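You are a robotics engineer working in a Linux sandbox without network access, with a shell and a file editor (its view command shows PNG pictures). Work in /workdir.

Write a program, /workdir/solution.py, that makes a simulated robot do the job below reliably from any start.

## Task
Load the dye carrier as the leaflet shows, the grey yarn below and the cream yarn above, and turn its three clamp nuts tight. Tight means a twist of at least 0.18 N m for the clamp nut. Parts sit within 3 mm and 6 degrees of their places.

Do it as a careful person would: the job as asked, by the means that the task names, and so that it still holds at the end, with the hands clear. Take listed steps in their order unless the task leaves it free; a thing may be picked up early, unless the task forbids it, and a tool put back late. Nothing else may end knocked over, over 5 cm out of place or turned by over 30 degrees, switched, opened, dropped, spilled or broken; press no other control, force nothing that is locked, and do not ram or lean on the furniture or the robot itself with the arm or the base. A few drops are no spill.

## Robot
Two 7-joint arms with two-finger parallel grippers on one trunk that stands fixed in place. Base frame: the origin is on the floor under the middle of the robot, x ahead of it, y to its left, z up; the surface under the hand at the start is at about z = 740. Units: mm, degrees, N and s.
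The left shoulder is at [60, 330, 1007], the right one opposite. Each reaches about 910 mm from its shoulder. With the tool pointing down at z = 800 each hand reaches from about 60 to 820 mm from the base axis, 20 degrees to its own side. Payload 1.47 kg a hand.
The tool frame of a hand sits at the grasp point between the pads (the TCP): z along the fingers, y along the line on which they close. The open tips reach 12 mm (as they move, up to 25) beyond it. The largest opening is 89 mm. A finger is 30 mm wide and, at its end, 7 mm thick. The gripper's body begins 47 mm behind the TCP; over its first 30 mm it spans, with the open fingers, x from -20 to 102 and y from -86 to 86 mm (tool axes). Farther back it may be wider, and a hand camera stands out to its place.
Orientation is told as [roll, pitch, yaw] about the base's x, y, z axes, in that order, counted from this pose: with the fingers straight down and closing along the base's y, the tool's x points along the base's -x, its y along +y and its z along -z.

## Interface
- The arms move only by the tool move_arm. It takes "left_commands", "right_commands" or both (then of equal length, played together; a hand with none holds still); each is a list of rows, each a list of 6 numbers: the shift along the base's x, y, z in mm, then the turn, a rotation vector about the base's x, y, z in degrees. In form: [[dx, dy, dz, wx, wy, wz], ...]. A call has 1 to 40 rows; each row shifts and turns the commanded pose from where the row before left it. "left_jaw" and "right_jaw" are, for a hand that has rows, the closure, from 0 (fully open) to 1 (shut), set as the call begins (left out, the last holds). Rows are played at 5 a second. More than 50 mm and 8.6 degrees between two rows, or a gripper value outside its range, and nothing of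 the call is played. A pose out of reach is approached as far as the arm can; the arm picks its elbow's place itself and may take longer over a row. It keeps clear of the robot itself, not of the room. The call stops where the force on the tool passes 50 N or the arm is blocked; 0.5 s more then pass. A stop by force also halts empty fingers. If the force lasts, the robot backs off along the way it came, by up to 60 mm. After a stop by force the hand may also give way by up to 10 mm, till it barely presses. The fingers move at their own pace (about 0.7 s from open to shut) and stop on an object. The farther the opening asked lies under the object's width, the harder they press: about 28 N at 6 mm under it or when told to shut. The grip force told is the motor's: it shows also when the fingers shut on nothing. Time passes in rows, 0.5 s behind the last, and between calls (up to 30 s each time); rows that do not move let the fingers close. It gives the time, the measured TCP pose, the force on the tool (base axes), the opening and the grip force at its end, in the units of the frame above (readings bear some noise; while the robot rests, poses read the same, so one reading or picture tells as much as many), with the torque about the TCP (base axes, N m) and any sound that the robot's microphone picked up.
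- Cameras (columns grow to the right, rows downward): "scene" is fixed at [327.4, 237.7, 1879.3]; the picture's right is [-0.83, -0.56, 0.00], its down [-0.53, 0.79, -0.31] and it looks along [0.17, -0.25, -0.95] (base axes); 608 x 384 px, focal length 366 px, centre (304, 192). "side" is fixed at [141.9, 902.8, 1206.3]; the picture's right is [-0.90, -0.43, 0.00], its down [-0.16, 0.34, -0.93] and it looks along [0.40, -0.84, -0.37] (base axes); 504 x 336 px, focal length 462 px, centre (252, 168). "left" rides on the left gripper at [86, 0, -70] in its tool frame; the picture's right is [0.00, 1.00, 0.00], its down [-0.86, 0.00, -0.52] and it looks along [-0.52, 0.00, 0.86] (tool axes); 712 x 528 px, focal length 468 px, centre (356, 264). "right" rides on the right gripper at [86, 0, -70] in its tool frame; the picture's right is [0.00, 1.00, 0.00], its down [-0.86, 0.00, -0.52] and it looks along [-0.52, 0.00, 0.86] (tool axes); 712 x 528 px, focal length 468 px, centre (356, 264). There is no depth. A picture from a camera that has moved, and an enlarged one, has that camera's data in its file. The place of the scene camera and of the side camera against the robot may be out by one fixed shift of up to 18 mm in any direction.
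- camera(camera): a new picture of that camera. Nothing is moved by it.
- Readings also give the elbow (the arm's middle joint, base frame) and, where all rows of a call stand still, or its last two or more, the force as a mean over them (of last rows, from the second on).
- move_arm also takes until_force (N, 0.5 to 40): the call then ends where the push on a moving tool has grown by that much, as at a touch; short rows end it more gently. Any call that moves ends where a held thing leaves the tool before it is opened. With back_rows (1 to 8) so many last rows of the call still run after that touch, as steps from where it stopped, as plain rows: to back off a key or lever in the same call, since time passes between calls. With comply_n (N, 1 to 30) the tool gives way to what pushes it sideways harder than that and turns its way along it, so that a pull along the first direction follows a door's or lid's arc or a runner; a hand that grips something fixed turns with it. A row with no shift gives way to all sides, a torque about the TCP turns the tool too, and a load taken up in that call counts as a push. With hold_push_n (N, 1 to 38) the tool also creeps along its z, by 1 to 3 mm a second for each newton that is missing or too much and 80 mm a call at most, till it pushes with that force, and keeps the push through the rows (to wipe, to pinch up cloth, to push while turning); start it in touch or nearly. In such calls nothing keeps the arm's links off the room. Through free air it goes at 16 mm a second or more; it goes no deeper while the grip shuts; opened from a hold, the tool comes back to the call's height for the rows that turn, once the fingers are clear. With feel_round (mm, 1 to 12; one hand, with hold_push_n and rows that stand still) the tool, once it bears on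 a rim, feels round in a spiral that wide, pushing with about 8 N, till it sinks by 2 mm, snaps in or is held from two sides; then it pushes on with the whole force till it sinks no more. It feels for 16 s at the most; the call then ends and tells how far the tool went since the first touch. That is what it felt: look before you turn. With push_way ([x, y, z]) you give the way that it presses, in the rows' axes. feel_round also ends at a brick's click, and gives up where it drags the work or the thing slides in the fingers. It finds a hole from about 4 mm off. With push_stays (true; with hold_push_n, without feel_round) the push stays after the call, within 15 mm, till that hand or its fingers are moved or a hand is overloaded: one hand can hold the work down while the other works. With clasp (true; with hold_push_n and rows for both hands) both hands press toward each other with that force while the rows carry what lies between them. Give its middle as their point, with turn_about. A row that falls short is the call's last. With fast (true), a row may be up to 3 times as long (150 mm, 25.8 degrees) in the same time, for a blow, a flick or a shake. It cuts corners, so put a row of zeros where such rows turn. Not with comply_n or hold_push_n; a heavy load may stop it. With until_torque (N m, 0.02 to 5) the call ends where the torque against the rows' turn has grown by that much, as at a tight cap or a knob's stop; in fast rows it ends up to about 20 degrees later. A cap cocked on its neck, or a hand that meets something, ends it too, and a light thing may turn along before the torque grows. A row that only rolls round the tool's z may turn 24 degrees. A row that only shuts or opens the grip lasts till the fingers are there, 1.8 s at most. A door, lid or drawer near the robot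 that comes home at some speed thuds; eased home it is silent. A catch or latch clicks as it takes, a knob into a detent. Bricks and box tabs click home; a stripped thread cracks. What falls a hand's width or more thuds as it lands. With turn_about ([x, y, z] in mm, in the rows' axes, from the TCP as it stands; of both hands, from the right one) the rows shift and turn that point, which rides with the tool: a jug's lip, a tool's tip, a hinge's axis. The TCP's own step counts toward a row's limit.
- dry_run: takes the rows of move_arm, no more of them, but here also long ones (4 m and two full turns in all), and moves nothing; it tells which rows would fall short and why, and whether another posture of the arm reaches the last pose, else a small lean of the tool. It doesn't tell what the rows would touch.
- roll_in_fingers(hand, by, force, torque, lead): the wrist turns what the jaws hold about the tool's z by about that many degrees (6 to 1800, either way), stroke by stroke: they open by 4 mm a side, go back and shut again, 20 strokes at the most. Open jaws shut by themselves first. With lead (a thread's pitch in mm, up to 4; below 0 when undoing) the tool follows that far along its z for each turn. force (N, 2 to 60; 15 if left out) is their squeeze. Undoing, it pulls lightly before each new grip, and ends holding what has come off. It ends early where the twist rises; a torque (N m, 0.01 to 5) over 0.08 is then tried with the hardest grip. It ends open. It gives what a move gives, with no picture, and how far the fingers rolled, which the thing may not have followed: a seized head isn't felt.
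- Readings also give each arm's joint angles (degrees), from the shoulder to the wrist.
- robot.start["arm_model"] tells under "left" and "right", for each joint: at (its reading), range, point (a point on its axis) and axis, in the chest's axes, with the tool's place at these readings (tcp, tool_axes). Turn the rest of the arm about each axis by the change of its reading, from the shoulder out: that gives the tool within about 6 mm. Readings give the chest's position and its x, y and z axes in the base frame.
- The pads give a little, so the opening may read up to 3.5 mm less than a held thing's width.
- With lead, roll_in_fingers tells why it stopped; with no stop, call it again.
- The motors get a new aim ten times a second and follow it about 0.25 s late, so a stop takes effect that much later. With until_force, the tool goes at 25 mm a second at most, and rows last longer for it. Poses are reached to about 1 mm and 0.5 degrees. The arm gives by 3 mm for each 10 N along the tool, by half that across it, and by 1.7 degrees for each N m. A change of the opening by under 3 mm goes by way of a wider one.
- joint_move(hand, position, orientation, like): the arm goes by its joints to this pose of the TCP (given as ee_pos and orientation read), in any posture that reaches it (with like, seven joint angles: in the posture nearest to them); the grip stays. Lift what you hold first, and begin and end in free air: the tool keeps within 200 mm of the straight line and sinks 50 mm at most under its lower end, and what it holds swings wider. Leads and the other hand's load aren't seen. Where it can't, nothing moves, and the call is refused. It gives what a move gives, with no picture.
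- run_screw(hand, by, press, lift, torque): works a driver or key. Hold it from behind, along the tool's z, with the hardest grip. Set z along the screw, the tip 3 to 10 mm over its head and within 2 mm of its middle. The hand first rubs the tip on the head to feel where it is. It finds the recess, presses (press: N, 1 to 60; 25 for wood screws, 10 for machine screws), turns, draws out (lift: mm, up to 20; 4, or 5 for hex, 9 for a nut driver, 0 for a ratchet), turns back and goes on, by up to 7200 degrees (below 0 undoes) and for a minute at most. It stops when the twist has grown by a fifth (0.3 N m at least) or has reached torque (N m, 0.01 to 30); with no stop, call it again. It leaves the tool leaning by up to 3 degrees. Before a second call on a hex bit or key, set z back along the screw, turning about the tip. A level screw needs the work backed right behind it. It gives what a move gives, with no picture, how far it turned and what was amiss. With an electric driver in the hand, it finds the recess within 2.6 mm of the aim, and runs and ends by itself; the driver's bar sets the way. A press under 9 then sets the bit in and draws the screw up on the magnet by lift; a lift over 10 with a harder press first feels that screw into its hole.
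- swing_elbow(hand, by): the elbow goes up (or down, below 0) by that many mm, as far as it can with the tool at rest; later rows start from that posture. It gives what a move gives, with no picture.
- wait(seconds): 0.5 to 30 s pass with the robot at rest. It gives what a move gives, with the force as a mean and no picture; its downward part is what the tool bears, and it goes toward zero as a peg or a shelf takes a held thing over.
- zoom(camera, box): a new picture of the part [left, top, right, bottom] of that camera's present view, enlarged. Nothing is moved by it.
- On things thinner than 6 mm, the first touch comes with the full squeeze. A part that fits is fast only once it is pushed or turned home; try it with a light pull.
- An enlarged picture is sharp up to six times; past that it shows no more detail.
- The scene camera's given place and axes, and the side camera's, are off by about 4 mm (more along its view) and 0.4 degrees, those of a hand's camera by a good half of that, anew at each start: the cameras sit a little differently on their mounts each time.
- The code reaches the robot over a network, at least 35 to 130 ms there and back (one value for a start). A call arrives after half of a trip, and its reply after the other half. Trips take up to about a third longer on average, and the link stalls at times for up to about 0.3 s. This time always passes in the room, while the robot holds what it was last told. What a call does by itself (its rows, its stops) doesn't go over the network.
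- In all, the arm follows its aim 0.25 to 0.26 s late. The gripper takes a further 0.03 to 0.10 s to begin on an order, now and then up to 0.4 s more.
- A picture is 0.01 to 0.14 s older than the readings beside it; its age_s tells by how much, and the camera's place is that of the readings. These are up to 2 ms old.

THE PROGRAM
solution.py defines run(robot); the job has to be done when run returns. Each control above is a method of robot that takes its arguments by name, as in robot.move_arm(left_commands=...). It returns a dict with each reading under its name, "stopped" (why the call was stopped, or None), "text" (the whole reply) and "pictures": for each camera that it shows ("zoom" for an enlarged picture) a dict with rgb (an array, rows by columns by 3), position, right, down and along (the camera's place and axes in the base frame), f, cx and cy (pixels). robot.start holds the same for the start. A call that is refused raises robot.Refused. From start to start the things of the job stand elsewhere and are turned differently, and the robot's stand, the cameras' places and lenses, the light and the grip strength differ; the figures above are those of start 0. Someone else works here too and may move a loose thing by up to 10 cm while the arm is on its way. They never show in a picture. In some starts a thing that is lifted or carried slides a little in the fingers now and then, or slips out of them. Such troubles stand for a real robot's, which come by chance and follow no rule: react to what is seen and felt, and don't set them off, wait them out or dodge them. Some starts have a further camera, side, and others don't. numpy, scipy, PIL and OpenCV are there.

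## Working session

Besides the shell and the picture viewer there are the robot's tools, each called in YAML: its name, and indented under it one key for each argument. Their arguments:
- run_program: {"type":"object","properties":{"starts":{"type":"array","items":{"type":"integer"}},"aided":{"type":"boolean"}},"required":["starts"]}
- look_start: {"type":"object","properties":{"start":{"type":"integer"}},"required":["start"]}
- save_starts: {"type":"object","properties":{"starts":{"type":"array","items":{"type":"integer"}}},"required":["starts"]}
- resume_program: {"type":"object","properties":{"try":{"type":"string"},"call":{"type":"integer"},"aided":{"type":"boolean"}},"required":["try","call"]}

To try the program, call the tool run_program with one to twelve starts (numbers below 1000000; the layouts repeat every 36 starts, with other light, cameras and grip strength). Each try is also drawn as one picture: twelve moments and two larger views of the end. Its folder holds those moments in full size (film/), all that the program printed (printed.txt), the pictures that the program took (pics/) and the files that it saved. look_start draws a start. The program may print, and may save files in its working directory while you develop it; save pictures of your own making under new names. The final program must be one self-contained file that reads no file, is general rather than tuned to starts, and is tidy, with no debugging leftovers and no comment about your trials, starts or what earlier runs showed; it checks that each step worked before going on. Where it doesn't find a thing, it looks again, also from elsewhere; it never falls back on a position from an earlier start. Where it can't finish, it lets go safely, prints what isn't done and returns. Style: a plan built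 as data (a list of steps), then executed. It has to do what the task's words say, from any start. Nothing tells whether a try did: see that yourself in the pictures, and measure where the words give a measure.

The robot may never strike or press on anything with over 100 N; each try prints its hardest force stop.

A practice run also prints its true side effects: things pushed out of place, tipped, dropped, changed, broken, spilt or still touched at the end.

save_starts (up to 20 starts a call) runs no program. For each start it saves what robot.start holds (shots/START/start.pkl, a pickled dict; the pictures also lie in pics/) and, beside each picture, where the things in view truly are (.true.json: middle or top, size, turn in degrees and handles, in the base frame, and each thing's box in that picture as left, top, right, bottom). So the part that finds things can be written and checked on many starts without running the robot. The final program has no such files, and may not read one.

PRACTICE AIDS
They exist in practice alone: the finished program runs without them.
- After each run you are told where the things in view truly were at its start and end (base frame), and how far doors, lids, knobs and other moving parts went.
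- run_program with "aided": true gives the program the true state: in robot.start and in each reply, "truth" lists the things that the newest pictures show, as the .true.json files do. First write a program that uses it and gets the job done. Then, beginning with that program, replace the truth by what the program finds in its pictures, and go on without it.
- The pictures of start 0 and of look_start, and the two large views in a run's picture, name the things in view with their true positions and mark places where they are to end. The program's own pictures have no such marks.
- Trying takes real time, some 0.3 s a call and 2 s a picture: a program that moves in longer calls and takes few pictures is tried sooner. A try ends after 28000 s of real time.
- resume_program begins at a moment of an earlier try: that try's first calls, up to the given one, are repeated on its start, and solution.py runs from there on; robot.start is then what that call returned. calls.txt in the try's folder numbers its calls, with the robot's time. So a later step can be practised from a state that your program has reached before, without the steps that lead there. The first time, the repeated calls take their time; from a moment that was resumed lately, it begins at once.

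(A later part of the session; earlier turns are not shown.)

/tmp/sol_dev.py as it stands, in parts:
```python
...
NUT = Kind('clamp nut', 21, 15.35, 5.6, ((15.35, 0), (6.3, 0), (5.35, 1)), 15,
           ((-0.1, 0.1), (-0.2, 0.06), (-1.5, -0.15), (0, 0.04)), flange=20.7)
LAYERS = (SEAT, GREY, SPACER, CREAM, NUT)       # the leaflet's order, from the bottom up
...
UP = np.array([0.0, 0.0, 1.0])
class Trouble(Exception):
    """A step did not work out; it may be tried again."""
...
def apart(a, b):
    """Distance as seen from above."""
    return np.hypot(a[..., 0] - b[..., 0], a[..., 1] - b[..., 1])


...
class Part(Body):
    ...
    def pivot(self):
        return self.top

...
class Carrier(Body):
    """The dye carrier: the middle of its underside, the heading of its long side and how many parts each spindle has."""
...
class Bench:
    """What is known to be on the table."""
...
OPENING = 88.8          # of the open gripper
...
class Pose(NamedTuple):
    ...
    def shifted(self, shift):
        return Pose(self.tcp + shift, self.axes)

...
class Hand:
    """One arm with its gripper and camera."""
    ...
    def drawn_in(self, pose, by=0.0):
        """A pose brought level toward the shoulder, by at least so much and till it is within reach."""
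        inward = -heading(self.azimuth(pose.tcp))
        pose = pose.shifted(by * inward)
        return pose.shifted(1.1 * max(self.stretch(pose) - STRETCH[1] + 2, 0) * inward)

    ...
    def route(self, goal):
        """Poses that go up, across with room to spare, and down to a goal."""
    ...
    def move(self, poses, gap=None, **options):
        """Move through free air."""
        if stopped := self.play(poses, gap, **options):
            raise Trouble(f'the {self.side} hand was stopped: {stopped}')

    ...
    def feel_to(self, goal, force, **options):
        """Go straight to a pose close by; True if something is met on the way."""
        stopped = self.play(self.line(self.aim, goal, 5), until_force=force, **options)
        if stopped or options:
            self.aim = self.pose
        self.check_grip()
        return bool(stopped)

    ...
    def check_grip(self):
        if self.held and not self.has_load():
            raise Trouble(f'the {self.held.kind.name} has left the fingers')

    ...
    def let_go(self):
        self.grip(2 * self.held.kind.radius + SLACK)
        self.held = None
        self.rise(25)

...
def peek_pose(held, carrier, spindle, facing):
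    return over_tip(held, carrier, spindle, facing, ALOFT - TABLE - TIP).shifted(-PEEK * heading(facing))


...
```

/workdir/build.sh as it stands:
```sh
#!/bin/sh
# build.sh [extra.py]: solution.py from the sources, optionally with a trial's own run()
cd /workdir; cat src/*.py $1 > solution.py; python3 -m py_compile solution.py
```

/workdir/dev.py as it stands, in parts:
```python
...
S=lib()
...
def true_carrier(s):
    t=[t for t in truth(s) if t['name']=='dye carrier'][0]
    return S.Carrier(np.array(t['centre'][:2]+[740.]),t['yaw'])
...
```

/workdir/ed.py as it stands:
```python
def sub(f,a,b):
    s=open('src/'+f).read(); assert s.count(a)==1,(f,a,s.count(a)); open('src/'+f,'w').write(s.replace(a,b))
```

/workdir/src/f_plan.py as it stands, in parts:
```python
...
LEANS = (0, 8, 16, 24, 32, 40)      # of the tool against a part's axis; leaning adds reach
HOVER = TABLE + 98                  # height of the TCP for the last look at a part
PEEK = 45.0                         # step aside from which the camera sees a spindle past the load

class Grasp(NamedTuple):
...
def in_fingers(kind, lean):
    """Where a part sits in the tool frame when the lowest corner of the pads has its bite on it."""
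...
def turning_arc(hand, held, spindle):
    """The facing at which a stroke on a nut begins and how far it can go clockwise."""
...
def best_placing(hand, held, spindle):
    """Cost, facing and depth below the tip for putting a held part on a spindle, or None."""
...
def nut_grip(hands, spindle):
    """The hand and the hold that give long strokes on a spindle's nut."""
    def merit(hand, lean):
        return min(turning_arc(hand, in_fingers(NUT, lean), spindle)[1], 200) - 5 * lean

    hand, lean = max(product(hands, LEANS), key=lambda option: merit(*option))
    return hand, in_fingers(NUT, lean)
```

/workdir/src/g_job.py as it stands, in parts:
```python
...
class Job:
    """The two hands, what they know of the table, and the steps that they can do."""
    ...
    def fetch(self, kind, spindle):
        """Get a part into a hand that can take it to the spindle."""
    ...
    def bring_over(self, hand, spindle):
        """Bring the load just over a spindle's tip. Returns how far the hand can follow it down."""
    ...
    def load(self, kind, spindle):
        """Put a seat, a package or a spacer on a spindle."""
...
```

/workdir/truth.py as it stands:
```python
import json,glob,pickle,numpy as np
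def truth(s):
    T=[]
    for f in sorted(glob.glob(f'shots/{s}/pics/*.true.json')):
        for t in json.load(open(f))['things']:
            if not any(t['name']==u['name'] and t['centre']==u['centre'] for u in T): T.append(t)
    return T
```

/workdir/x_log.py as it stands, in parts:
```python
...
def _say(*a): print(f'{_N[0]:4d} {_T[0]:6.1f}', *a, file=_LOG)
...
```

```bash
cd /workdir && python3 - <<'E'
from ed import sub
sub('f_plan.py','''    def merit(hand, lean):
        return min(turning_arc(hand, in_fingers(NUT, lean), spindle)[1], 200) - 5 * lean

    hand, lean = max(product(hands, LEANS), key=lambda option: merit(*option))
    return hand, in_fingers(NUT, lean)''','''    options = [(min(sweep, 200) - 5 * lean, hand, held) for hand, lean in product(hands, LEANS)
               if (sweep := turning_arc(hand, held := in_fingers(NUT, lean), spindle)[1]) >= LEAST_SWEEP]
    if not options:
        raise Trouble('no hand can turn the clamp nut')
    return max(options, key=lambda option: option[0])[1:]''')
sub('f_plan.py','''PEEK = 45.0 ''','''LEAST_SWEEP = 64                    # the shortest stroke on a nut that is of use
PEEK = 45.0 ''')
E
cat > t_mc.py <<'E'
from dev import *
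import truth as T
for s in range(36):
    c=true_carrier(s); print(s,c.pivot[:2].round(),round(c.yaw),end=' | ')
print()
d=pickle.load(open('shots/0/start.pkl','rb'))
B=S.Bench(); H=[S.Hand(types.SimpleNamespace(start=d),h,B) for h in('left','right')]
for x,y in [(x,y) for x in (400,450,700,760,790,820,840) for y in (-150,0,60,250)]:
    B.carrier=S.Carrier(np.array([x-85.,y,740]),0.,[4,4,4])
    if x<500: B.carrier=S.Carrier(np.array([x+85.,y,740]),180.,[4,4,4])
    out=[]
    for h in H:
        out.append(h.side[0]+' '+' '.join(f'{S.turning_arc(h,S.in_fingers(S.NUT,l),2)[1]:3.0f}' for l in S.LEANS))
    pl=[]
    for layer,kind in enumerate(S.LAYERS):
        B.carrier.loads=[layer+1,layer+1,layer] if layer<4 else [5,5,4]
        pl.append(''.join(h.side[0]+str(next((l for l in S.LEANS if S.best_placing(h,S.in_fingers(kind,l),2)),'-')) for h in H))
    print(x,y,out,pl)
E
OMP_NUM_THREADS=1 python3 t_mc.py
```

```text
0 [513. -37.] -12 | 1 [638.  -4.] -94 | 2 [575. 147.] -78 | 3 [506.  55.] 140 | 4 [515. -10.] -90 | 5 [610.  -7.] 10 | 6 [551. -10.] 178 | 7 [686. 107.] -59 | 8 [506. 135.] -168 | 9 [599.  71.] 37 | 10 [581.  72.] 80 | 11 [450. 174.] 174 | 12 [502.  38.] -89 | 13 [631. -70.] -46 | 14 [564. -80.] -77 | 15 [553.  57.] -85 | 16 [561. 158.] 11 | 17 [596. 129.] -95 | 18 [679. 165.] -2 | 19 [498.  63.] 114 | 20 [581. 149.] -96 | 21 [604. 135.] -86 | 22 [593. 109.] -79 | 23 [652.  42.] -95 | 24 [629.  91.] -17 | 25 [593. 109.] -90 | 26 [496.  10.] 166 | 27 [572. 106.] 85 | 28 [678. 195.] -1 | 29 [653. -11.] -91 | 30 [557. -67.] 180 | 31 [615.  40.] -90 | 32 [509. -59.] -87 | 33 [680.  45.] 173 | 34 [648.  18.] 69 | 35 [625. -29.] -90 | 
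400 -150 ['l 280 280 280 240 216 192', 'r 280 280 280 104  80  72'] ['l0r0', 'l0r0', 'l0r0', 'l0r0', 'l0r0']
400 0 ['l 280 280 280 280 280 120', 'r 280 280 280 280 280 120'] ['l0r0', 'l0r0', 'l0r0', 'l0r0', 'l0r0']
400 60 ['l 280 280 280 280 120  88', 'r 280 280 280 280 280 280'] ['l0r0', 'l0r0', 'l0r0', 'l0r0', 'l0r0']
400 250 ['l 280 280 104  80  64  64', 'r 280 248 216 200 184 184'] ['l0r0', 'l0r0', 'l0r0', 'l0r0', 'l0r0']
450 -150 ['l 280 280 280 224 200 184', 'r 280 280 280 280 112  88'] ['l0r0', 'l0r0', 'l0r0', 'l0r0', 'l0r0']
450 0 ['l 280 280 280 280 280 280', 'r 280 280 280 280 280 280'] ['l0r0', 'l0r0', 'l0r0', 'l0r0', 'l0r0']
450 60 ['l 280 280 280 280 280 120', 'r 280 280 280 280 280 264'] ['l0r0', 'l0r0', 'l0r0', 'l0r0', 'l0r0']
450 250 ['l 280 280 280 112  88  80', 'r   0 168 168 168 168 168'] ['l0r8', 'l0r8', 'l0r8', 'l0r8', 'l0r8']
700 -150 ['l   0   0   0  40  72 104', 'r 280 280 216 200 184 184'] ['l24r0', 'l24r0', 'l24r0', 'l24r0', 'l32r0']
700 0 ['l   0 104 136 152 152 152', 'r   0 104 136 152 152 152'] ['l8r8', 'l8r8', 'l8r8', 'l8r8', 'l8r8']
700 60 ['l 280 184 168 168 168 168', 'r   0   0  88 120 120 136'] ['l0r16', 'l8r16', 'l0r16', 'l8r16', 'l0r16']
700 250 ['l 280 280 264 216 200 200', 'r   0   0   0   0   0  24'] ['l0r40', 'l0r-', 'l0r40', 'l0r-', 'l0r-']
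760 -150 ['l   0   0   0   0   0  40', 'r   0  88 136 136 152 152'] ['l40r8', 'l40r8', 'l40r8', 'l40r8', 'l-r8']
760 0 ['l   0   0   0  88 104 120', 'r   0   0   0  88 104 120'] ['l24r24', 'l24r24', 'l24r24', 'l24r24', 'l24r24']
760 60 ['l   0   0  88 120 120 136', 'r   0   0   0  24  72  88'] ['l16r24', 'l16r24', 'l16r24', 'l16r24', 'l16r32']
760 250 ['l   0 152 152 168 168 168', 'r   0   0   0   0   0   0'] ['l8r-', 'l8r-', 'l8r-', 'l8r-', 'l8r-']
790 -150 ['l   0   0   0   0   0   0', 'r   0   0  72 104 120 136'] ['l-r16', 'l-r16', 'l-r16', 'l-r16', 'l-r16']
790 0 ['l   0   0   0  24  72  88', 'r   0   0   0  24  72  88'] ['l24r24', 'l32r32', 'l24r24', 'l32r32', 'l32r32']
790 60 ['l   0   0   0  72 104 120', 'r   0   0   0   0  40  72'] ['l24r32', 'l24r32', 'l24r32', 'l24r32', 'l24r40']
790 250 ['l   0  24 104 136 136 136', 'r   0   0   0   0   0   0'] ['l16r-', 'l16r-', 'l8r-', 'l16r-', 'l16r-']
820 -150 ['l   0   0   0   0   0   0', 'r   0   0   0  72 104 104'] ['l-r24', 'l-r24', 'l-r24', 'l-r24', 'l-r24']
820 0 ['l   0   0   0   0  40  72', 'r   0   0   0   0  40  72'] ['l32r32', 'l32r32', 'l32r32', 'l32r32', 'l40r40']
820 60 ['l   0   0   0   0  72  88', 'r   0   0   0   0   0  40'] ['l32r40', 'l32r40', 'l32r40', 'l32r40', 'l32r-']
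820 250 ['l   0   0  40  88 120 120', 'r   0   0   0   0   0   0'] ['l16r-', 'l16r-', 'l16r-', 'l16r-', 'l24r-']
840 -150 ['l   0   0   0   0   0   0', 'r   0   0   0  24  72 104'] ['l-r24', 'l-r24', 'l-r24', 'l-r24', 'l-r32']
840 0 ['l   0   0   0   0   0  56', 'r   0   0   0   0   0  56'] ['l40r40', 'l40r40', 'l40r40', 'l40r40', 'l40r40']
840 60 ['l   0   0   0   0  40  72', 'r   0   0   0   0   0   0'] ['l32r-', 'l32r-', 'l32r-', 'l32r-', 'l40r-']
840 250 ['l   0   0   0  72  88 104', 'r   0   0   0   0   0   0'] ['l24r-', 'l24r-', 'l24r-', 'l24r-', 'l24r-']
```

```bash
cd /workdir && export W=170; ./tr 021_start61 TROUBLE 8 14 2; echo; ./tr 021_start63 TROUBLE 8 14 1; grep -h "SOUND\|ELBOW" runs/021_*/log.txt | cut -c1-150
```

```text
 134 250.5 mv l 21 uf [809.1 6.4 838.9] F [0.1 -0.2 -0.6] T [-0.01 0.04 0.] yaw 168.1 gap 88.9 0.1 
 135 250.5 confirm steel[816.68 3.9 753.] 0.78 [0.78 0.78]
 137 254.6 mv l 11 uf [808. 6.4 784.5] F [0.3 -0.3 -0.6] T [0.02 -0.01 -0.01] yaw 168.1 gap 50.1 0.0 
 138 255.6 settled [-0. 0.57 -0.03] [-0.19 -0.06 -0.01]
 139 257.0 mv l 4 uf [809.8 5.3 770.5] F [-0.5 -0.6 0.1] T [0.01 0.01 -0.05] yaw 168.1 gap 50.1 0.0 
 140 258.1 settled [-0.2 -0.53 0.47] [0.29 0.14 0.06]
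 141 259.1 TROUBLE pick the fingers did not close on the steel seat
 141 259.1 recover 
 145 263.6 load steel seat 2
 145 263.6 search steel seat
 145 263.6 pick G(10.2 left steel[770.08 35.44 753.] lean 32 f312)
 147 270.2 confirm steel[770.21 35.35 753.] 0.75 [0.75]
 148 275.6 mv l 21 uf [764.8 43.7 837.2] F [-0.7 0. 1.1] T [0. 0.02 0.] yaw 131.9 gap 88.4 0.0 
 149 275.6 confirm steel[770.34 35.82 753.] 0.76 [0.73 0.79]
 151 279.7 mv l 11 uf [763.3 43.9 785.7] F [-0.2 -0.6 0.6] T [-0.03 0.02 0.01] yaw 131.9 gap 49.9 0.2 
 154 282.8 settled [-0.18 -0.35 0.27] [0.23 -0.25 0.01]
 155 284.2 mv l 4 uf [765.5 41.4 769.7] F [0.7 -0.2 0.6] T [0.04 0.02 0.01] yaw 131.8 gap 49.9 0.1 
 155 284.2 settled [0.42 -0.25 0.37] [0.23 -0.25 0.01]

 123 252.4 mv l 21 uf [475.8 41.3 837.6] F [0.2 -0.1 -0.1] T [0. -0.04 0.01] yaw 132.1 gap 88.9 0.1 
 124 252.4 confirm steel[476.8 41.36 753.] 0.79 [0.75 0.83]
 126 257.0 mv l 12 uf [475.9 41. 783.1] F [-0.2 0.4 0.] T [0. -0.03 0.01] yaw 132.2 gap 50.0 0.0 
 127 258.0 settled [0.1 0.24 -0.51] [0.07 0.07 -0.4]
 128 259.5 mv l 4 uf [477.6 41.1 765.3] F [0.5 0.4 -1.1] T [-0.04 -0.01 0.01] yaw 131.6 gap 50.0 0.0 
 129 260.5 settled [0.2 0.64 0.09] [0.07 0.07 0.2]
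 130 261.6 TROUBLE pick the fingers did not close on the steel seat
 130 261.6 recover 
 134 266.5 load steel seat 2
 134 266.5 search steel seat
 134 266.5 pick G(10.6 left steel[494.62 112.56 753.] lean 32 f0)
 136 275.0 confirm steel[494.53 112.13 753.] 0.8 [0.8]
 137 280.4 mv l 21 uf [489. 111.4 836.6] F [0.7 -0.5 0.5] T [-0.01 -0.02 0.02] yaw -179.9 gap 89.0 0.1 
 138 280.4 confirm steel[494.53 112.28 753.] 0.84 [0.8 0.88]
 140 284.7 mv l 11 uf [489. 111.3 783.7] F [0.3 -0.2 -0.4] T [0. -0.01 0.02] yaw -179.9 gap 49.9 0.1 
 141 285.8 settled [-0.49 0.22 0.57] [0.17 0.1 0.01]
 142 287.2 mv l 4 uf [486.8 111.7 768.8] F [0.4 0.3 0.1] T [-0.02 -0.02 0.02] yaw 179.9 gap 49.9 0.0 
 142 287.2 settled [0.11 -0.58 -0.53] [0.17 0.1 0.01]
   1    1.4    ELBOW [  -6.  -414.6 1283.3] [ 387.7 -252.7 1090.3] [  42.4  -30.   -21.5  122.3  -10.6   85.9 -155.7]
   2    2.9    ELBOW [  -6.4 -409.9 1283.9] [ 390.1 -257.6 1089.3] [  40.7  -29.6  -21.   122.4  -10.2   85.5 -149.8]
   1    1.9    ELBOW [  25.8 -388.9 1296.5] [ 411.  -213.  1035.5] [  42.8  -22.8  -20.5  126.5   -8.1   75.1 -154. ]
   2    3.4    ELBOW [  21.1 -390.1 1294.9] [ 411.7 -218.8 1037.1] [  41.3  -23.   -19.9  126.5   -7.9   75.4 -147.6]
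 725 1356.8    ELBOW [  34.4 -382.  1298.6] [ 455.  -309.7 1045.7] [ 37.1 -19.1 -29.3 120.6  -9.3  76.2   5.9]
 583 1063.8    ELBOW [  10.1 -378.5 1297. ] [ 439.6 -369.1 1060.5] [ 25.5 -21.5 -26.  120.5  -9.2  79.2 -17.6]
   1    1.8    ELBOW [  43.5 -377.  1302.7] [ 442.8 -229.2 1036.9] [  44.7  -18.   -25.9  121.7   -8.1   74.9 -158.1]
   2    3.4    ELBOW [  40.6 -379.3 1302.2] [ 442.7 -235.7 1038.8] [  43.3  -18.4  -25.4  121.8   -8.2   75.1 -151.8]
 108  204.7    SOUND heard: thud
 379  683.2    SOUND heard: thud
 161  317.2    SOUND heard: thud
 799 1442.7    ELBOW [  33.5 -393.  1297.4] [ 458.2 -292.2 1043.4] [ 41.5 -20.9 -30.1 122.8 -12.3  73.1   0.5]
 480  903.7    ELBOW [ 242.8 -376.9 1238.2] [ 611.  -505.7  836.5] [-12.7  29.1  -5.8  99.7   3.8  51.7  -8.3]
 482  905.1    ELBOW [ 242.8 -376.9 1238.2] [ 611.5 -506.1  837.2] [-12.7  29.2  -5.9  99.6   3.8  51.7  -8.4]
 483  907.7    ELBOW [ 260.2 -381.4 1222.8] [ 611.9 -506.5  789.5] [-13.   33.8  -5.4 100.8   4.4  45.8  -8.8]
 484  908.7    ELBOW [ 260.6 -377.5 1223.3] [ 611.2 -506.   791.5] [-12.8  33.2  -5.6 101.6   4.3  45.3  -8.3]
 485  909.7    ELBOW [ 261.3 -380.1 1221.8] [ 611.9 -505.   790.4] [-12.7  33.4  -5.6 101.4   4.3  45.2  -8.2]
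 486  911.3    ELBOW [ 264.6 -384.4 1217.5] [ 611.4 -504.7  770.4] [-12.8  35.5  -5.4 101.8   4.6  42.8  -8.3]
 487  912.3    ELBOW [ 264.6 -384.4 1217.5] [ 611.4 -504.7  770.2] [-12.9  35.5  -5.3 101.8   4.5  42.8  -8.8]
 488  913.3    ELBOW [ 266.6 -381.8 1213.1] [ 612.1 -505.8  771.1] [-13.1  35.8  -5.2 101.    4.7  43.8  -8.6]
 489  914.7    ELBOW [ 265.8 -382.1 1215.4] [ 612.1 -505.6  771.3] [-12.9  35.5  -5.4 101.6   4.6  43.   -8.4]
 490  915.5    ELBOW [ 265.8 -382.1 1215.4] [ 612.1 -505.6  771.3] [-12.9  35.5  -5.4 101.6   4.6  43.   -8.4]
 491  917.3    ELBOW [ 242.5 -378.  1238.1] [ 611.9 -506.3  837.2] [-12.6  29.1  -6.   99.7   3.7  51.4  -8. ]
 198  361.2    SOUND heard: thud
 628 1221.7    ELBOW [  21.3 -384.6 1297.3] [ 450.7 -333.9 1051.4] [ 33.2 -21.1 -28.2 121.6 -10.5  76.2  -7.8]
 533 1067.3    ELBOW [  28.1 -396.8 1296. ] [ 450.2 -317.8 1041.5] [ 41.9 -21.6 -33.8 122.2 -12.4  76.   14.4]
 600 1208.3    ELBOW [ 178.8 -375.4 1273.1] [ 431.4 -598.3  789.9] [-10.4  16.4 -25.1 130.9  11.7  34.6 -20.3]
 601 1209.3    ELBOW [ 179.2 -377.1 1275.8] [ 428.2 -596.7  791.6] [-10.6  15.6 -25.1 131.5  11.8  34.9 -20.6]
 605 1214.0    ELBOW [ 192.  -378.6 1269.6] [ 427.6 -596.6  770.7] [-11.5  18.6 -23.7 132.   14.1  31.5 -22.2]
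 606 1215.0    ELBOW [ 192.6 -376.4 1268.6] [ 427.5 -596.6  770.8] [-11.5  18.5 -23.7 132.1  14.1  31.4 -22.2]
 607 1215.8    ELBOW [ 192.6 -376.4 1268.6] [ 427.5 -596.6  770.8] [-11.5  18.5 -23.7 132.1  14.1  31.4 -22.2]
 638 1282.4    ELBOW [  38.6 -439.8 1281.8] [ 448.4 -321.  1046.4] [ 59.  -27.9 -46.7 120.9 -20.   79.8  14. ]
```

```bash
cd /workdir && export W=150; for f in $(grep -l "left the tool" runs/0{18,19,20,21}_*/log.txt); do r=$(basename $(dirname $f)); echo "== $r"; awk '/ pick G/{p=$0} /settled/{s=$2} /mv .*left the tool|mv .*held thing/{print "  ", p; print "      dt", $2-s, $0; f=1} /confirm/{if(f){print "      ->", $0; f=0}}' $f | sed 's/  */ /g' | cut -c1-125; done
```

```text
== 019_start16
 
 dt 4.3 81 162.6 mv r 4 [] [ 548.8 -405.6 838.1] F [-0.3 0.2 0.1] T [-0.02 0.02 0.01] yaw 167.8 gap 0.0 19.7 the held thing l
 -> 90 183.0 confirm steel[ 549.36 -406.75 753. ] 0.8 [0.8]
 
 dt 6.2 181 353.6 mv l 24 [] [604.4 570.2 960.1] F [ 2.1 -1.5 1.4] T [0.17 0.14 0.02] yaw -163.6 gap 0.0 16.9 the held thing 
 -> 188 370.1 confirm grey [460.69 650.34 782. ] 0.78 [0.78]
== 019_start17
 
 dt 3.2 540 1095.5 mv l 6 [] [ 366.1 -116.4 837.9] F [-0.7 0. -0.3] T [ 0.02 -0.02 0.03] yaw 119.3 gap 0.2 22.5 the held thin
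 -> 547 1104.2 confirm clamp[ 359.67 -127.67 761. ] 0.72 [0.73]
== 020_start26
 
 dt 7.1 347 665.7 mv r 4 [] [ 473.1 -423.2 940.8] F [-0.9 -0.2 0. ] T [ 0.01 -0.02 0.02] yaw 150.1 gap 39.2 0.0 the held thin
 -> 356 676.5 confirm red s[ 485.95 -451.15 749. ] 0.84 [0.84]
== 020_start27
 
 dt 5.9 208 410.6 mv l 17 [] [555.5 419.5 957.4] F [ 0.7 -3.7 0.5] T [ 0.4 0.07 -0.04] yaw -169.5 gap 44.9 0.0 the held thing
 -> 215 420.9 confirm grey [556.23 436.79 791. ] 0.81 [0.81]
== 020_start31
 
 dt 5.2 521 935.3 mv r 4 [] [ 665.6 -213.9 939.9] F [0.4 0.4 0.8] T [-0.01 0. -0.01] yaw -168.0 gap 22.8 0.0 the held thing l
 -> 529 946.6 confirm clamp[ 617.74 -121.77 761. ] 0.88 [0.88]
== 020_start34
 
 dt 6.5 246 473.9 mv l 22 [] [585. 242.1 956.4] F [-0.8 -2.7 -2.3] T [ 0.4 -0.1 -0.03] yaw 178.7 gap 44.3 0.0 the held thing 
 -> 253 483.1 confirm grey [533.48 389. 791. ] 0.71 [0.73]
== 021_start62
 
 dt 9.3 108 204.7 mv r 4 [] [ 687.4 -232.4 940.3] F [0.7 0.4 0.6] T [-0.02 0.04 -0.04] yaw -157.3 gap 0.0 19.7 the held thing
 -> 118 219.1 confirm steel[ 785.51 -331.28 753. ] 0.82 [0.82]
 
 dt 8.7 379 683.2 mv l 21 [] [538.7 13. 953.2] F [ 0.3 -0.2 0.3] T [-0.02 -0.01 0.04] yaw 150.2 gap 0.0 21.3 the held thing l
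 -> 386 698.6 confirm cream[686.83 184.49 782. ] 0.75 [0.75]
 
 dt 4.7 702 1302.5 mv r 5 [] [ 589. -245. 838.5] F [-1.1 -0.3 0.5] T [ 0.02 -0.01 -0.03] yaw -168.0 gap 0.0 20.3 the held thi
 -> 711 1312.9 confirm clamp[ 589.05 -243.76 770. ] 0.84 [0.84]
== 021_start63
 
 dt 4.5 567 1093.8 mv r 6 [] [ 753.7 -362.2 835.2] F [ 0.2 -0.4 0.6] T [-0.03 0. -0.03] yaw -179.8 gap 0.0 20.4 the held thin
 -> 576 1105.4 confirm clamp[ 756.47 -363.12 761. ] 0.87 [0.87]
== 021_start64
 
 dt 6.8 161 317.2 mv l 18 [] [704.9 354.9 956.8] F [-0.3 -2.7 0.3] T [ 0.22 0.04 -0.01] yaw -178.6 gap 0.0 18.5 the held thin
 -> 168 332.5 confirm grey [569.73 510.98 791. ] 0.82 [0.82]
 
 dt 4.7 435 790.8 mv l 6 [] [590. 41.6 842.6] F [ 0. -0.4 -0.5] T [ 0.02 0.02 -0.01] yaw 156.1 gap 0.2 17.3 the held thing le
 -> 442 801.3 confirm clamp[589.99 38.4 761. ] 0.8 [0.8]
== 021_start66
 
 dt 6.6 198 361.2 mv l 23 [] [601. 380.4 958. ] F [ 0.4 -1.8 0.5] T [ 0.22 0.04 -0.02] yaw -172.0 gap 0.0 21.9 the held thing
 -> 205 374.2 confirm grey [631.86 254.86 791. ] 0.81 [0.81]
```

```bash
cd /workdir && cat > x_drop.py <<'E'

# ---- development: drops on purpose
_rng = np.random.default_rng(0); _DROPPED = set(); _FAKED = set()
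_bring = Job.bring_over
def _bring_drop(self, hand, spindle):
    key = (hand.held.kind.name, spindle)
    if key not in _DROPPED and (placing := best_placing(hand, hand.held, spindle)):
        _DROPPED.add(key)
        path = hand.route(hand.drawn_in(peek_pose(hand.held, self.bench.carrier, spindle, placing[1])))
        d = np.array([apart(p.tcp, hand.aim.tcp) for p in path])
        far = _rng.uniform(10, 170)
        cut = min(int(np.argmax(d > far)) if (d > far).any() else len(path) - 3, len(path) - 3)
        if cut > 1 and apart(path[cut].tcp, self.bench.carrier.pivot) > 110:
            hand.move(path[:cut - 1])
            _say('DROP', key, hand.load.foot)
            hand.move(path[cut - 1:cut + 3], OPENING)
            hand.check_grip()
    return _bring(self, hand, spindle)
Job.bring_over = _bring_drop
def _tighten(self, spindle): self.bench.carrier.loads[spindle] = len(LAYERS)
def _start(self, spindle):
    if not self.active.held: self.fetch(NUT, spindle)
    hand = self.active
    self.bring_over(hand, spindle); hand.feel_to(hand.aim.shifted(-12 * UP), 4); hand.let_go(); self.offered = False
PLAN = [s._replace(skill=_tighten if 'tight' in s.what else _start if 'clamp nut' in s.what else s.skill) for s in PLAN]
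_run2 = run
def run(robot):
    global _rng
    _rng = np.random.default_rng(int(abs(robot.start['left_ft_force'][0]) * 1000 + robot.start['left_ee_pos'][0] * 10))
    _run2(robot)
E
cat x_log.py x_drop.py > /tmp/x.py; ./build.sh /tmp/x.py
```

```text
(no output)
```

run_program:
  starts: [36,37,38,39,40,41]

```text
start 36: the program ran to its end; ended at 106 s after 143 calls; force stops 0; side effects: none; picture: runs/022_start36/film.png
truly, at the start (base frame, mm): dye carrier middle [513.0, -37.0, 809.0], turned -12.0 degrees; grey yarn package middle [645.0, 509.0, 766.0], turned -62.0 degrees; grey yarn package middle [537.0, 148.0, 761.0], turned 41.0 degrees; grey yarn package middle [418.0, 190.0, 761.0], turned -118.0 degrees; cream yarn package middle [702.0, 410.0, 767.0], turned 176.0 degrees; cream yarn package middle [503.0, 286.0, 770.0], turned 18.0 degrees; cream yarn package middle [593.0, 255.0, 767.0], turned 175.0 degrees; steel seat middle [380.0, -300.0, 751.0], turned -142.0 degrees; red spacer middle [690.0, -78.0, 744.0], turned -9.0 degrees; steel seat middle [553.0, -482.0, 746.0], turned -146.0 degrees; red spacer middle [584.0, -257.0, 753.0], turned -138.0 degrees; steel seat middle [399.0, -363.0, 755.0], turned -19.0 degrees; red spacer middle [456.0, -219.0, 753.0], turned -91.0 degrees; clamp nut middle [802.0, -320.0, 750.0], turned -123.0 degrees; clamp nut middle [707.0, 103.0, 750.0], turned 20.0 degrees; clamp nut middle [393.0, -465.0, 750.0], turned -175.0 degrees
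truly, at the end (base frame, mm): dye carrier middle [513.0, -37.0, 809.0], turned -12.0 degrees; grey yarn package middle [645.0, 509.0, 766.0], turned -62.0 degrees; grey yarn package middle [537.0, 148.0, 761.0], turned 41.0 degrees; grey yarn package middle [418.0, 190.0, 761.0], turned -118.0 degrees; cream yarn package middle [702.0, 410.0, 767.0], turned 176.0 degrees; cream yarn package middle [503.0, 286.0, 770.0], turned 18.0 degrees; cream yarn package middle [593.0, 255.0, 767.0], turned 175.0 degrees; steel seat middle [380.0, -300.0, 751.0], turned -142.0 degrees; red spacer middle [690.0, -78.0, 744.0], turned -9.0 degrees; steel seat middle [553.0, -482.0, 746.0], turned -146.0 degrees; red spacer middle [584.0, -257.0, 753.0], turned -138.0 degrees; steel seat middle [399.0, -363.0, 755.0], turned -19.0 degrees; red spacer middle [456.0, -219.0, 753.0], turned -91.0 degrees; clamp nut middle [802.0, -320.0, 750.0], turned -123.0 degrees; clamp nut middle [707.0, 103.0, 750.0], turned 20.0 degrees; clamp nut middle [393.0, -465.0, 750.0], turned -175.0 degrees
Trouble with "find the carrier and the parts": row 1 steps farther than a row can; nothing moved
Trouble with "find the carrier and the parts": row 1 steps farther than a row can; nothing moved
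Trouble with "find the carrier and the parts": row 1 steps farther than a row can; nothing moved
Trouble with "find the carrier and the parts": row 1 steps farther than a row can; nothing moved
Trouble with "find the carrier and the parts": row 1 steps farther than a row can; nothing moved
Trouble with "find the carrier and the parts": row 1 steps farther than a row can; nothing moved
Trouble with "find the carrier and the parts": row 1 steps farther than a row can; nothing moved
Trouble with "find the carrier and the parts": row 1 steps farther than a row can; nothing moved
Trouble with "find the carrier and the parts": row 1 steps farther than a row can; nothing moved
Trouble with "take the hands away": row 1 steps farther than a row can; nothing moved
Trouble with "take the hands away": row 1 steps farther than a row can; nothing moved
Trouble with "take the hands away": row 1 steps farther than a row can; nothing moved
Trouble with "take the hands away": row 1 steps farther than a row can; nothing moved
Trouble with "take the hands away": row 1 steps farther than a row can; nothing moved
Trouble with "take the hands away": row 1 steps farther than a row can; nothing moved
Trouble with "take the hands away": row 1 steps farther than a row can; nothing moved
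Trouble with "take the hands away": row 1 steps farther than a row can; nothing moved
Trouble with "take the hands away": row 1 steps farther than a row can; nothing moved
Not done: find the carrier and the parts; put a steel seat on spindle 1; put a steel seat on spindle 2; put a steel seat on spindle 3; put a grey yarn package on spindle 1; put a grey yarn package on spindle 2; put a grey yarn package on spindle 3; put a red spacer on spindle 1; put a red spacer on spindle 2; put a red spacer on spindle 3; put a cream yarn package on spindle 1; put a cream yarn package on spindle 2; put a cream yarn package on spindle 3; put a clamp nut on spindle 1; turn the nut on spindle 1 tight; put a clamp nut on spindle 2; turn the nut on spindle 2 tight; put a clamp nut on spindle 3; turn the nut on spindle 3 tight; take the hands away

start 37: the program ran to its end; ended at 1999 s after 1143 calls; force stops 0; side effects: none; picture: runs/022_start37/film.png
truly, at the start (base frame, mm): dye carrier middle [638.0, -4.0, 809.0], turned -94.0 degrees; grey yarn package middle [753.0, 40.0, 761.0], turned -17.0 degrees; grey yarn package middle [497.0, 141.0, 761.0], turned -75.0 degrees; grey yarn package middle [757.0, 161.0, 761.0], turned 136.0 degrees; cream yarn package middle [568.0, 491.0, 761.0], turned 21.0 degrees; cream yarn package middle [479.0, 473.0, 766.0], turned -120.0 degrees; cream yarn package middle [506.0, 47.0, 761.0], turned -176.0 degrees; steel seat middle [471.0, -102.0, 746.0], turned -41.0 degrees; red spacer middle [446.0, -174.0, 744.0], turned -69.0 degrees; steel seat middle [706.0, -345.0, 755.0], turned -121.0 degrees; red spacer middle [492.0, -524.0, 744.0], turned 85.0 degrees; steel seat middle [719.0, -522.0, 746.0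], turned -176.0 degrees; red spacer middle [646.0, -522.0, 744.0], turned -20.0 degrees; clamp nut middle [735.0, -183.0, 750.0], turned -44.0 degrees; clamp nut middle [847.0, -416.0, 750.0], turned 103.0 degrees; clamp nut middle [778.0, -87.0, 750.0], turned -149.0 degrees
truly, at the end (base frame, mm): dye carrier middle [638.0, -4.0, 809.0], turned -94.0 degrees; grey yarn package middle [631.0, -89.0, 798.0], turned -1.0 degrees; grey yarn package middle [561.0, 92.0, 767.0], turned -94.0 degrees; grey yarn package middle [637.0, -3.0, 798.0], turned 118.0 degrees; cream yarn package middle [568.0, 491.0, 761.0], turned 21.0 degrees; cream yarn package middle [479.0, 473.0, 766.0], turned -120.0 degrees; cream yarn package middle [506.0, 47.0, 761.0], turned -176.0 degrees; steel seat middle [644.0, 82.0, 770.0], turned -9.0 degrees; red spacer middle [446.0, -174.0, 744.0], turned -69.0 degrees; steel seat middle [632.0, -89.0, 770.0], turned -45.0 degrees; red spacer middle [492.0, -524.0, 744.0], turned 85.0 degrees; steel seat middle [638.0, -3.0, 770.0], turned 137.0 degrees; red spacer middle [646.0, -522.0, 744.0], turned -20.0 degrees; clamp nut middle [735.0, -183.0, 750.0], turned -44.0 degrees; clamp nut middle [847.0, -416.0, 750.0], turned 103.0 degrees; clamp nut middle [778.0, -87.0, 750.0], turned -149.0 degrees
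Trouble with "put a steel seat on spindle 1": the steel seat has left the fingers
Trouble with "put a steel seat on spindle 2": the steel seat has left the fingers
Trouble with "put a grey yarn package on spindle 3": the grey yarn package has left the fingers
Trouble with "put a grey yarn package on spindle 3": no grey yarn package is seen
Trouble with "put a grey yarn package on spindle 3": no grey yarn package is seen
Trouble with "put a grey yarn package on spindle 3": no grey yarn package is seen
Trouble with "put a grey yarn package on spindle 3": no grey yarn package is seen
Trouble with "put a grey yarn package on spindle 3": no grey yarn package is seen
Trouble with "put a grey yarn package on spindle 3": no grey yarn package is seen
Trouble with "put a grey yarn package on spindle 3": no grey yarn package can be reached
Trouble with "put a grey yarn package on spindle 3": no grey yarn package can be reached
Not done: put a grey yarn package on spindle 3; put a red spacer on spindle 1; put a red spacer on spindle 2; put a red spacer on spindle 3; put a cream yarn package on spindle 1; put a cream yarn package on spindle 2; put a cream yarn package on spindle 3; put a clamp nut on spindle 1; turn the nut on spindle 1 tight; put a clamp nut on spindle 2; turn the nut on spindle 2 tight; put a clamp nut on spindle 3; turn the nut on spindle 3 tight

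start 38: the program ran to its end; ended at 583 s after 363 calls; force stops 0; side effects: none; picture: runs/022_start38/film.png
truly, at the start (base frame, mm): dye carrier middle [575.0, 147.0, 809.0], turned -78.0 degrees; grey yarn package middle [720.0, 209.0, 761.0], turned 65.0 degrees; grey yarn package middle [460.0, 234.0, 761.0], turned -95.0 degrees; grey yarn package middle [649.0, 563.0, 761.0], turned -88.0 degrees; cream yarn package middle [665.0, 463.0, 770.0], turned -139.0 degrees; cream yarn package middle [504.0, 461.0, 770.0], turned -99.0 degrees; cream yarn package middle [579.0, 348.0, 770.0], turned -64.0 degrees; steel seat middle [743.0, -176.0, 753.0], turned -120.0 degrees; red spacer middle [769.0, -74.0, 744.0], turned -172.0 degrees; steel seat middle [452.0, -75.0, 746.0], turned 131.0 degrees; red spacer middle [455.0, 58.0, 744.0], turned 140.0 degrees; steel seat middle [894.0, -196.0, 746.0], turned 67.0 degrees; red spacer middle [638.0, -71.0, 744.0], turned -47.0 degrees; clamp nut middle [686.0, -267.0, 759.0], turned -142.0 degrees; clamp nut middle [643.0, -417.0, 750.0], turned 99.0 degrees; clamp nut middle [733.0, 45.0, 750.0], turned -174.0 degrees
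truly, at the end (base frame, mm): dye carrier middle [575.0, 147.0, 809.0], turned -78.0 degrees; grey yarn package middle [720.0, 209.0, 761.0], turned 65.0 degrees; grey yarn package middle [460.0, 234.0, 761.0], turned -95.0 degrees; grey yarn package middle [649.0, 563.0, 761.0], turned -88.0 degrees; cream yarn package middle [665.0, 463.0, 770.0], turned -139.0 degrees; cream yarn package middle [504.0, 461.0, 770.0], turned -99.0 degrees; cream yarn package middle [579.0, 348.0, 770.0], turned -64.0 degrees; steel seat middle [593.0, 64.0, 770.0], turned -77.0 degrees; red spacer middle [769.0, -74.0, 744.0], turned -172.0 degrees; steel seat middle [575.0, 147.0, 770.0], turned -163.0 degrees; red spacer middle [455.0, 58.0, 744.0], turned 140.0 degrees; steel seat middle [862.0, -164.0, 746.0], turned -92.0 degrees; red spacer middle [638.0, -71.0, 744.0], turned -47.0 degrees; clamp nut middle [686.0, -267.0, 759.0], turned -142.0 degrees; clamp nut middle [643.0, -417.0, 750.0], turned 99.0 degrees; clamp nut middle [733.0, 45.0, 750.0], turned -174.0 degrees
Trouble with "put a steel seat on spindle 1": the steel seat has left the fingers
Trouble with "put a steel seat on spindle 2": the steel seat has left the fingers
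Trouble with "put a steel seat on spindle 2": the left hand was stopped: stopped in row 6 (left hand): the held thing left the tool; the
Trouble with "put a steel seat on spindle 3": no steel seat can be reached
Trouble with "put a steel seat on spindle 3": no steel seat can be reached
Trouble with "put a steel seat on spindle 3": no steel seat can be reached
Trouble with "put a steel seat on spindle 3": no steel seat can be reached
Trouble with "put a steel seat on spindle 3": no steel seat can be reached
Trouble with "put a steel seat on spindle 3": no steel seat can be reached
Trouble with "put a steel seat on spindle 3": no steel seat can be reached
Trouble with "put a steel seat on spindle 3": no steel seat can be reached
Trouble with "put a steel seat on spindle 3": no steel seat can be reached
Not done: put a steel seat on spindle 3; put a grey yarn package on spindle 1; put a grey yarn package on spindle 2; put a grey yarn package on spindle 3; put a red spacer on spindle 1; put a red spacer on spindle 2; put a red spacer on spindle 3; put a cream yarn package on spindle 1; put a cream yarn package on spindle 2; put a cream yarn package on spindle 3; put a clamp nut on spindle 1; turn the nut on spindle 1 tight; put a clamp nut on spindle 2; turn the nut on spindle 2 tight; put a clamp nut on spindle 3; turn the nut on spindle 3 tight

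start 39: the program ran to its end; ended at 1514 s after 867 calls; force stops 0; side effects: dye seat was dropped, not set down; dye seat was dropped, not set down; picture: runs/022_start39/film.png
truly, at the start (base frame, mm): dye carrier middle [506.0, 55.0, 809.0], turned 140.0 degrees; grey yarn package middle [584.0, 302.0, 770.0], turned -167.0 degrees; grey yarn package middle [484.0, 479.0, 761.0], turned 29.0 degrees; grey yarn package middle [659.0, 443.0, 761.0], turned 153.0 degrees; cream yarn package middle [415.0, 266.0, 770.0], turned 153.0 degrees; cream yarn package middle [324.0, 224.0, 766.0], turned -14.0 degrees; cream yarn package middle [750.0, 288.0, 761.0], turned -44.0 degrees; steel seat middle [311.0, -119.0, 746.0], turned -36.0 degrees; red spacer middle [551.0, -175.0, 750.0], turned -110.0 degrees; steel seat middle [317.0, -376.0, 746.0], turned 76.0 degrees; red spacer middle [554.0, -274.0, 753.0], turned 67.0 degrees; red spacer middle [384.0, -137.0, 744.0], turned -5.0 degrees; clamp nut middle [412.0, -399.0, 759.0], turned 11.0 degrees; clamp nut middle [351.0, -245.0, 757.0], turned -64.0 degrees; clamp nut middle [630.0, -390.0, 759.0], turned -102.0 degrees; yarn package board middle [493.0, 310.0, 744.0], turned -89.0 degrees
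truly, at the end (base frame, mm): dye carrier middle [506.0, 55.0, 809.0], turned 140.0 degrees; grey yarn package middle [441.0, 109.0, 798.0], turned 128.0 degrees; grey yarn package middle [506.0, 54.0, 798.0], turned -28.0 degrees; grey yarn package middle [572.0, 1.0, 798.0], turned 113.0 degrees; cream yarn package middle [506.0, 56.0, 849.0], turned 135.0 degrees; cream yarn package middle [571.0, 1.0, 849.0], turned -19.0 degrees; cream yarn package middle [440.0, 109.0, 849.0], turned -45.0 degrees; steel seat middle [572.0, 1.0, 770.0], turned -2.0 degrees; red spacer middle [441.0, 109.0, 823.0], turned 68.0 degrees; steel seat middle [506.0, 55.0, 770.0], turned -179.0 degrees; red spacer middle [571.0, 0.0, 823.0], turned 118.0 degrees; red spacer middle [506.0, 56.0, 823.0], turned 24.0 degrees; clamp nut middle [441.0, 110.0, 888.0], turned -146.0 degrees; clamp nut middle [506.0, 55.0, 888.0], turned -145.0 degrees; clamp nut middle [571.0, 0.0, 888.0], turned 151.0 degrees; carrier parts board middle [502.0, -312.0, 744.0], turned -88.0 degrees
Trouble with "put a steel seat on spindle 1": the steel seat has left the fingers
Trouble with "put a steel seat on spindle 2": the steel seat has left the fingers
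Trouble with "put a steel seat on spindle 3": the steel seat has left the fingers
Trouble with "put a grey yarn package on spindle 1": the grey yarn package has left the fingers
Trouble with "put a grey yarn package on spindle 2": the grey yarn package has left the fingers
Trouble with "put a grey yarn package on spindle 3": the grey yarn package has left the fingers
Trouble with "put a red spacer on spindle 1": the red spacer has left the fingers
Trouble with "put a red spacer on spindle 2": the red spacer has left the fingers
Trouble with "put a red spacer on spindle 3": the red spacer has left the fingers
Trouble with "put a cream yarn package on spindle 1": the cream yarn package has left the fingers
Trouble with "put a cream yarn package on spindle 2": the cream yarn package has left the fingers
Trouble with "put a cream yarn package on spindle 3": the cream yarn package has left the fingers
Trouble with "put a clamp nut on spindle 1": the clamp nut has left the fingers
Trouble with "put a clamp nut on spindle 2": the clamp nut has left the fingers
Trouble with "put a clamp nut on spindle 3": the clamp nut has left the fingers
Done.

start 40: the program ran to its end; ended at 1925 s after 1093 calls; force stops 0; side effects: none; picture: runs/022_start40/film.png
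truly, at the start (base frame, mm): dye carrier middle [515.0, -10.0, 809.0], turned -90.0 degrees; grey yarn package middle [614.0, 137.0, 761.0], turned -30.0 degrees; grey yarn package middle [413.0, 117.0, 761.0], turned -22.0 degrees; grey yarn package middle [506.0, 294.0, 770.0], turned -76.0 degrees; cream yarn package middle [626.0, 327.0, 770.0], turned 144.0 degrees; cream yarn package middle [637.0, 439.0, 766.0], turned -124.0 degrees; cream yarn package middle [373.0, -7.0, 761.0], turned 7.0 degrees; steel seat middle [320.0, -88.0, 746.0], turned -153.0 degrees; red spacer middle [403.0, -99.0, 744.0], turned -104.0 degrees; steel seat middle [640.0, -121.0, 746.0], turned 95.0 degrees; red spacer middle [623.0, -200.0, 751.0], turned 13.0 degrees; steel seat middle [490.0, -178.0, 746.0], turned 32.0 degrees; red spacer middle [377.0, -207.0, 753.0], turned -165.0 degrees; clamp nut middle [626.0, -501.0, 750.0], turned -132.0 degrees; clamp nut middle [330.0, -386.0, 750.0], turned 121.0 degrees; clamp nut middle [673.0, -295.0, 750.0], turned 175.0 degrees
truly, at the end (base frame, mm): dye carrier middle [515.0, -10.0, 809.0], turned -90.0 degrees; grey yarn package middle [614.0, 137.0, 761.0], turned -30.0 degrees; grey yarn package middle [413.0, 117.0, 761.0], turned -22.0 degrees; grey yarn package middle [506.0, 294.0, 770.0], turned -76.0 degrees; cream yarn package middle [626.0, 327.0, 770.0], turned 144.0 degrees; cream yarn package middle [637.0, 439.0, 766.0], turned -124.0 degrees; cream yarn package middle [373.0, -7.0, 761.0], turned 7.0 degrees; steel seat middle [515.0, -95.0, 770.0], turned -139.0 degrees; red spacer middle [403.0, -99.0, 744.0], turned -104.0 degrees; steel seat middle [515.0, -10.0, 770.0], turned 92.0 degrees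; red spacer middle [623.0, -200.0, 751.0], turned 13.0 degrees; steel seat middle [476.0, -117.0, 770.0], turned -29.0 degrees; red spacer middle [377.0, -207.0, 753.0], turned -165.0 degrees; clamp nut middle [626.0, -501.0, 750.0], turned -132.0 degrees; clamp nut middle [330.0, -386.0, 750.0], turned 121.0 degrees; clamp nut middle [673.0, -295.0, 750.0], turned 175.0 degrees
Trouble with "put a steel seat on spindle 1": the steel seat has left the fingers
Trouble with "put a steel seat on spindle 3": a steel seat is not where it was
Trouble with "put a steel seat on spindle 3": no steel seat is seen
Trouble with "put a steel seat on spindle 3": no steel seat is seen
Trouble with "put a steel seat on spindle 3": no steel seat is seen
Trouble with "put a steel seat on spindle 3": no steel seat is seen
Trouble with "put a steel seat on spindle 3": no steel seat is seen
Trouble with "put a steel seat on spindle 3": no steel seat is seen
Trouble with "put a steel seat on spindle 3": no steel seat can be reached
Trouble with "put a steel seat on spindle 3": no steel seat is seen
Not done: put a steel seat on spindle 3; put a grey yarn package on spindle 1; put a grey yarn package on spindle 2; put a grey yarn package on spindle 3; put a red spacer on spindle 1; put a red spacer on spindle 2; put a red spacer on spindle 3; put a cream yarn package on spindle 1; put a cream yarn package on spindle 2; put a cream yarn package on spindle 3; put a clamp nut on spindle 1; turn the nut on spindle 1 tight; put a clamp nut on spindle 2; turn the nut on spindle 2 tight; put a clamp nut on spindle 3; turn the nut on spindle 3 tight

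start 41: the program ran to its end; ended at 3779 s after 2194 calls; force stops 0; side effects: none; picture: runs/022_start41/film.png
truly, at the start (base frame, mm): dye carrier middle [610.0, -7.0, 809.0], turned 10.0 degrees; grey yarn package middle [634.0, 119.0, 761.0], turned 3.0 degrees; grey yarn package middle [391.0, 266.0, 765.0], turned -153.0 degrees; grey yarn package middle [610.0, 413.0, 761.0], turned -160.0 degrees; cream yarn package middle [629.0, 256.0, 770.0], turned 179.0 degrees; cream yarn package middle [514.0, 119.0, 761.0], turned 12.0 degrees; cream yarn package middle [725.0, 151.0, 761.0], turned 6.0 degrees; steel seat middle [423.0, 81.0, 746.0], turned -84.0 degrees; red spacer middle [732.0, -241.0, 744.0], turned -102.0 degrees; steel seat middle [606.0, -159.0, 746.0], turned -30.0 degrees; red spacer middle [469.0, -569.0, 744.0], turned 78.0 degrees; steel seat middle [378.0, -398.0, 746.0], turned 21.0 degrees; red spacer middle [464.0, -337.0, 753.0], turned 94.0 degrees; clamp nut middle [583.0, -243.0, 755.0], turned 67.0 degrees; clamp nut middle [416.0, -204.0, 750.0], turned -48.0 degrees; clamp nut middle [694.0, -485.0, 757.0], turned -18.0 degrees
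truly, at the end (base frame, mm): dye carrier middle [610.0, -7.0, 809.0], turned 10.0 degrees; grey yarn package middle [526.0, -23.0, 798.0], turned -3.0 degrees; grey yarn package middle [693.0, 8.0, 798.0], turned 88.0 degrees; grey yarn package middle [610.0, -7.0, 798.0], turned -163.0 degrees; cream yarn package middle [526.0, -23.0, 849.0], turned 161.0 degrees; cream yarn package middle [610.0, -8.0, 849.0], turned 4.0 degrees; cream yarn package middle [693.0, 7.0, 849.0], turned 23.0 degrees; steel seat middle [694.0, 8.0, 770.0], turned -93.0 degrees; red spacer middle [610.0, -7.0, 823.0], turned -80.0 degrees; steel seat middle [610.0, -7.0, 770.0], turned -48.0 degrees; red spacer middle [527.0, -23.0, 823.0], turned 133.0 degrees; steel seat middle [526.0, -23.0, 770.0], turned 53.0 degrees; red spacer middle [694.0, 8.0, 823.0], turned 130.0 degrees; clamp nut middle [533.0, -141.0, 750.0], turned -11.0 degrees; clamp nut middle [526.0, -23.0, 888.0], turned 115.0 degrees; clamp nut middle [610.0, -7.0, 888.0], turned 107.0 degrees
Trouble with "put a steel seat on spindle 1": the steel seat has left the fingers
Trouble with "put a steel seat on spindle 3": the steel seat has left the fingers
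Trouble with "put a grey yarn package on spindle 2": the grey yarn package has left the fingers
Trouble with "put a grey yarn package on spindle 3": the grey yarn package has left the fingers
Trouble with "put a red spacer on spindle 1": the red spacer has left the fingers
Trouble with "put a red spacer on spindle 3": the red spacer has left the fingers
Trouble with "put a cream yarn package on spindle 1": the cream yarn package has left the fingers
Trouble with "put a clamp nut on spindle 1": the clamp nut has left the fingers
Trouble with "put a clamp nut on spindle 2": the clamp nut has left the fingers
Trouble with "put a clamp nut on spindle 3": no clamp nut is seen
Trouble with "put a clamp nut on spindle 3": no clamp nut is seen
Trouble with "put a clamp nut on spindle 3": no clamp nut is seen
Trouble with "put a clamp nut on spindle 3": no clamp nut is seen
Trouble with "put a clamp nut on spindle 3": no clamp nut is seen
Trouble with "put a clamp nut on spindle 3": no clamp nut is seen
Trouble with "put a clamp nut on spindle 3": no clamp nut is seen
Trouble with "put a clamp nut on spindle 3": no clamp nut is seen
Trouble with "put a clamp nut on spindle 3": no clamp nut is seen
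Not done: put a clamp nut on spindle 3; turn the nut on spindle 3 tight
```

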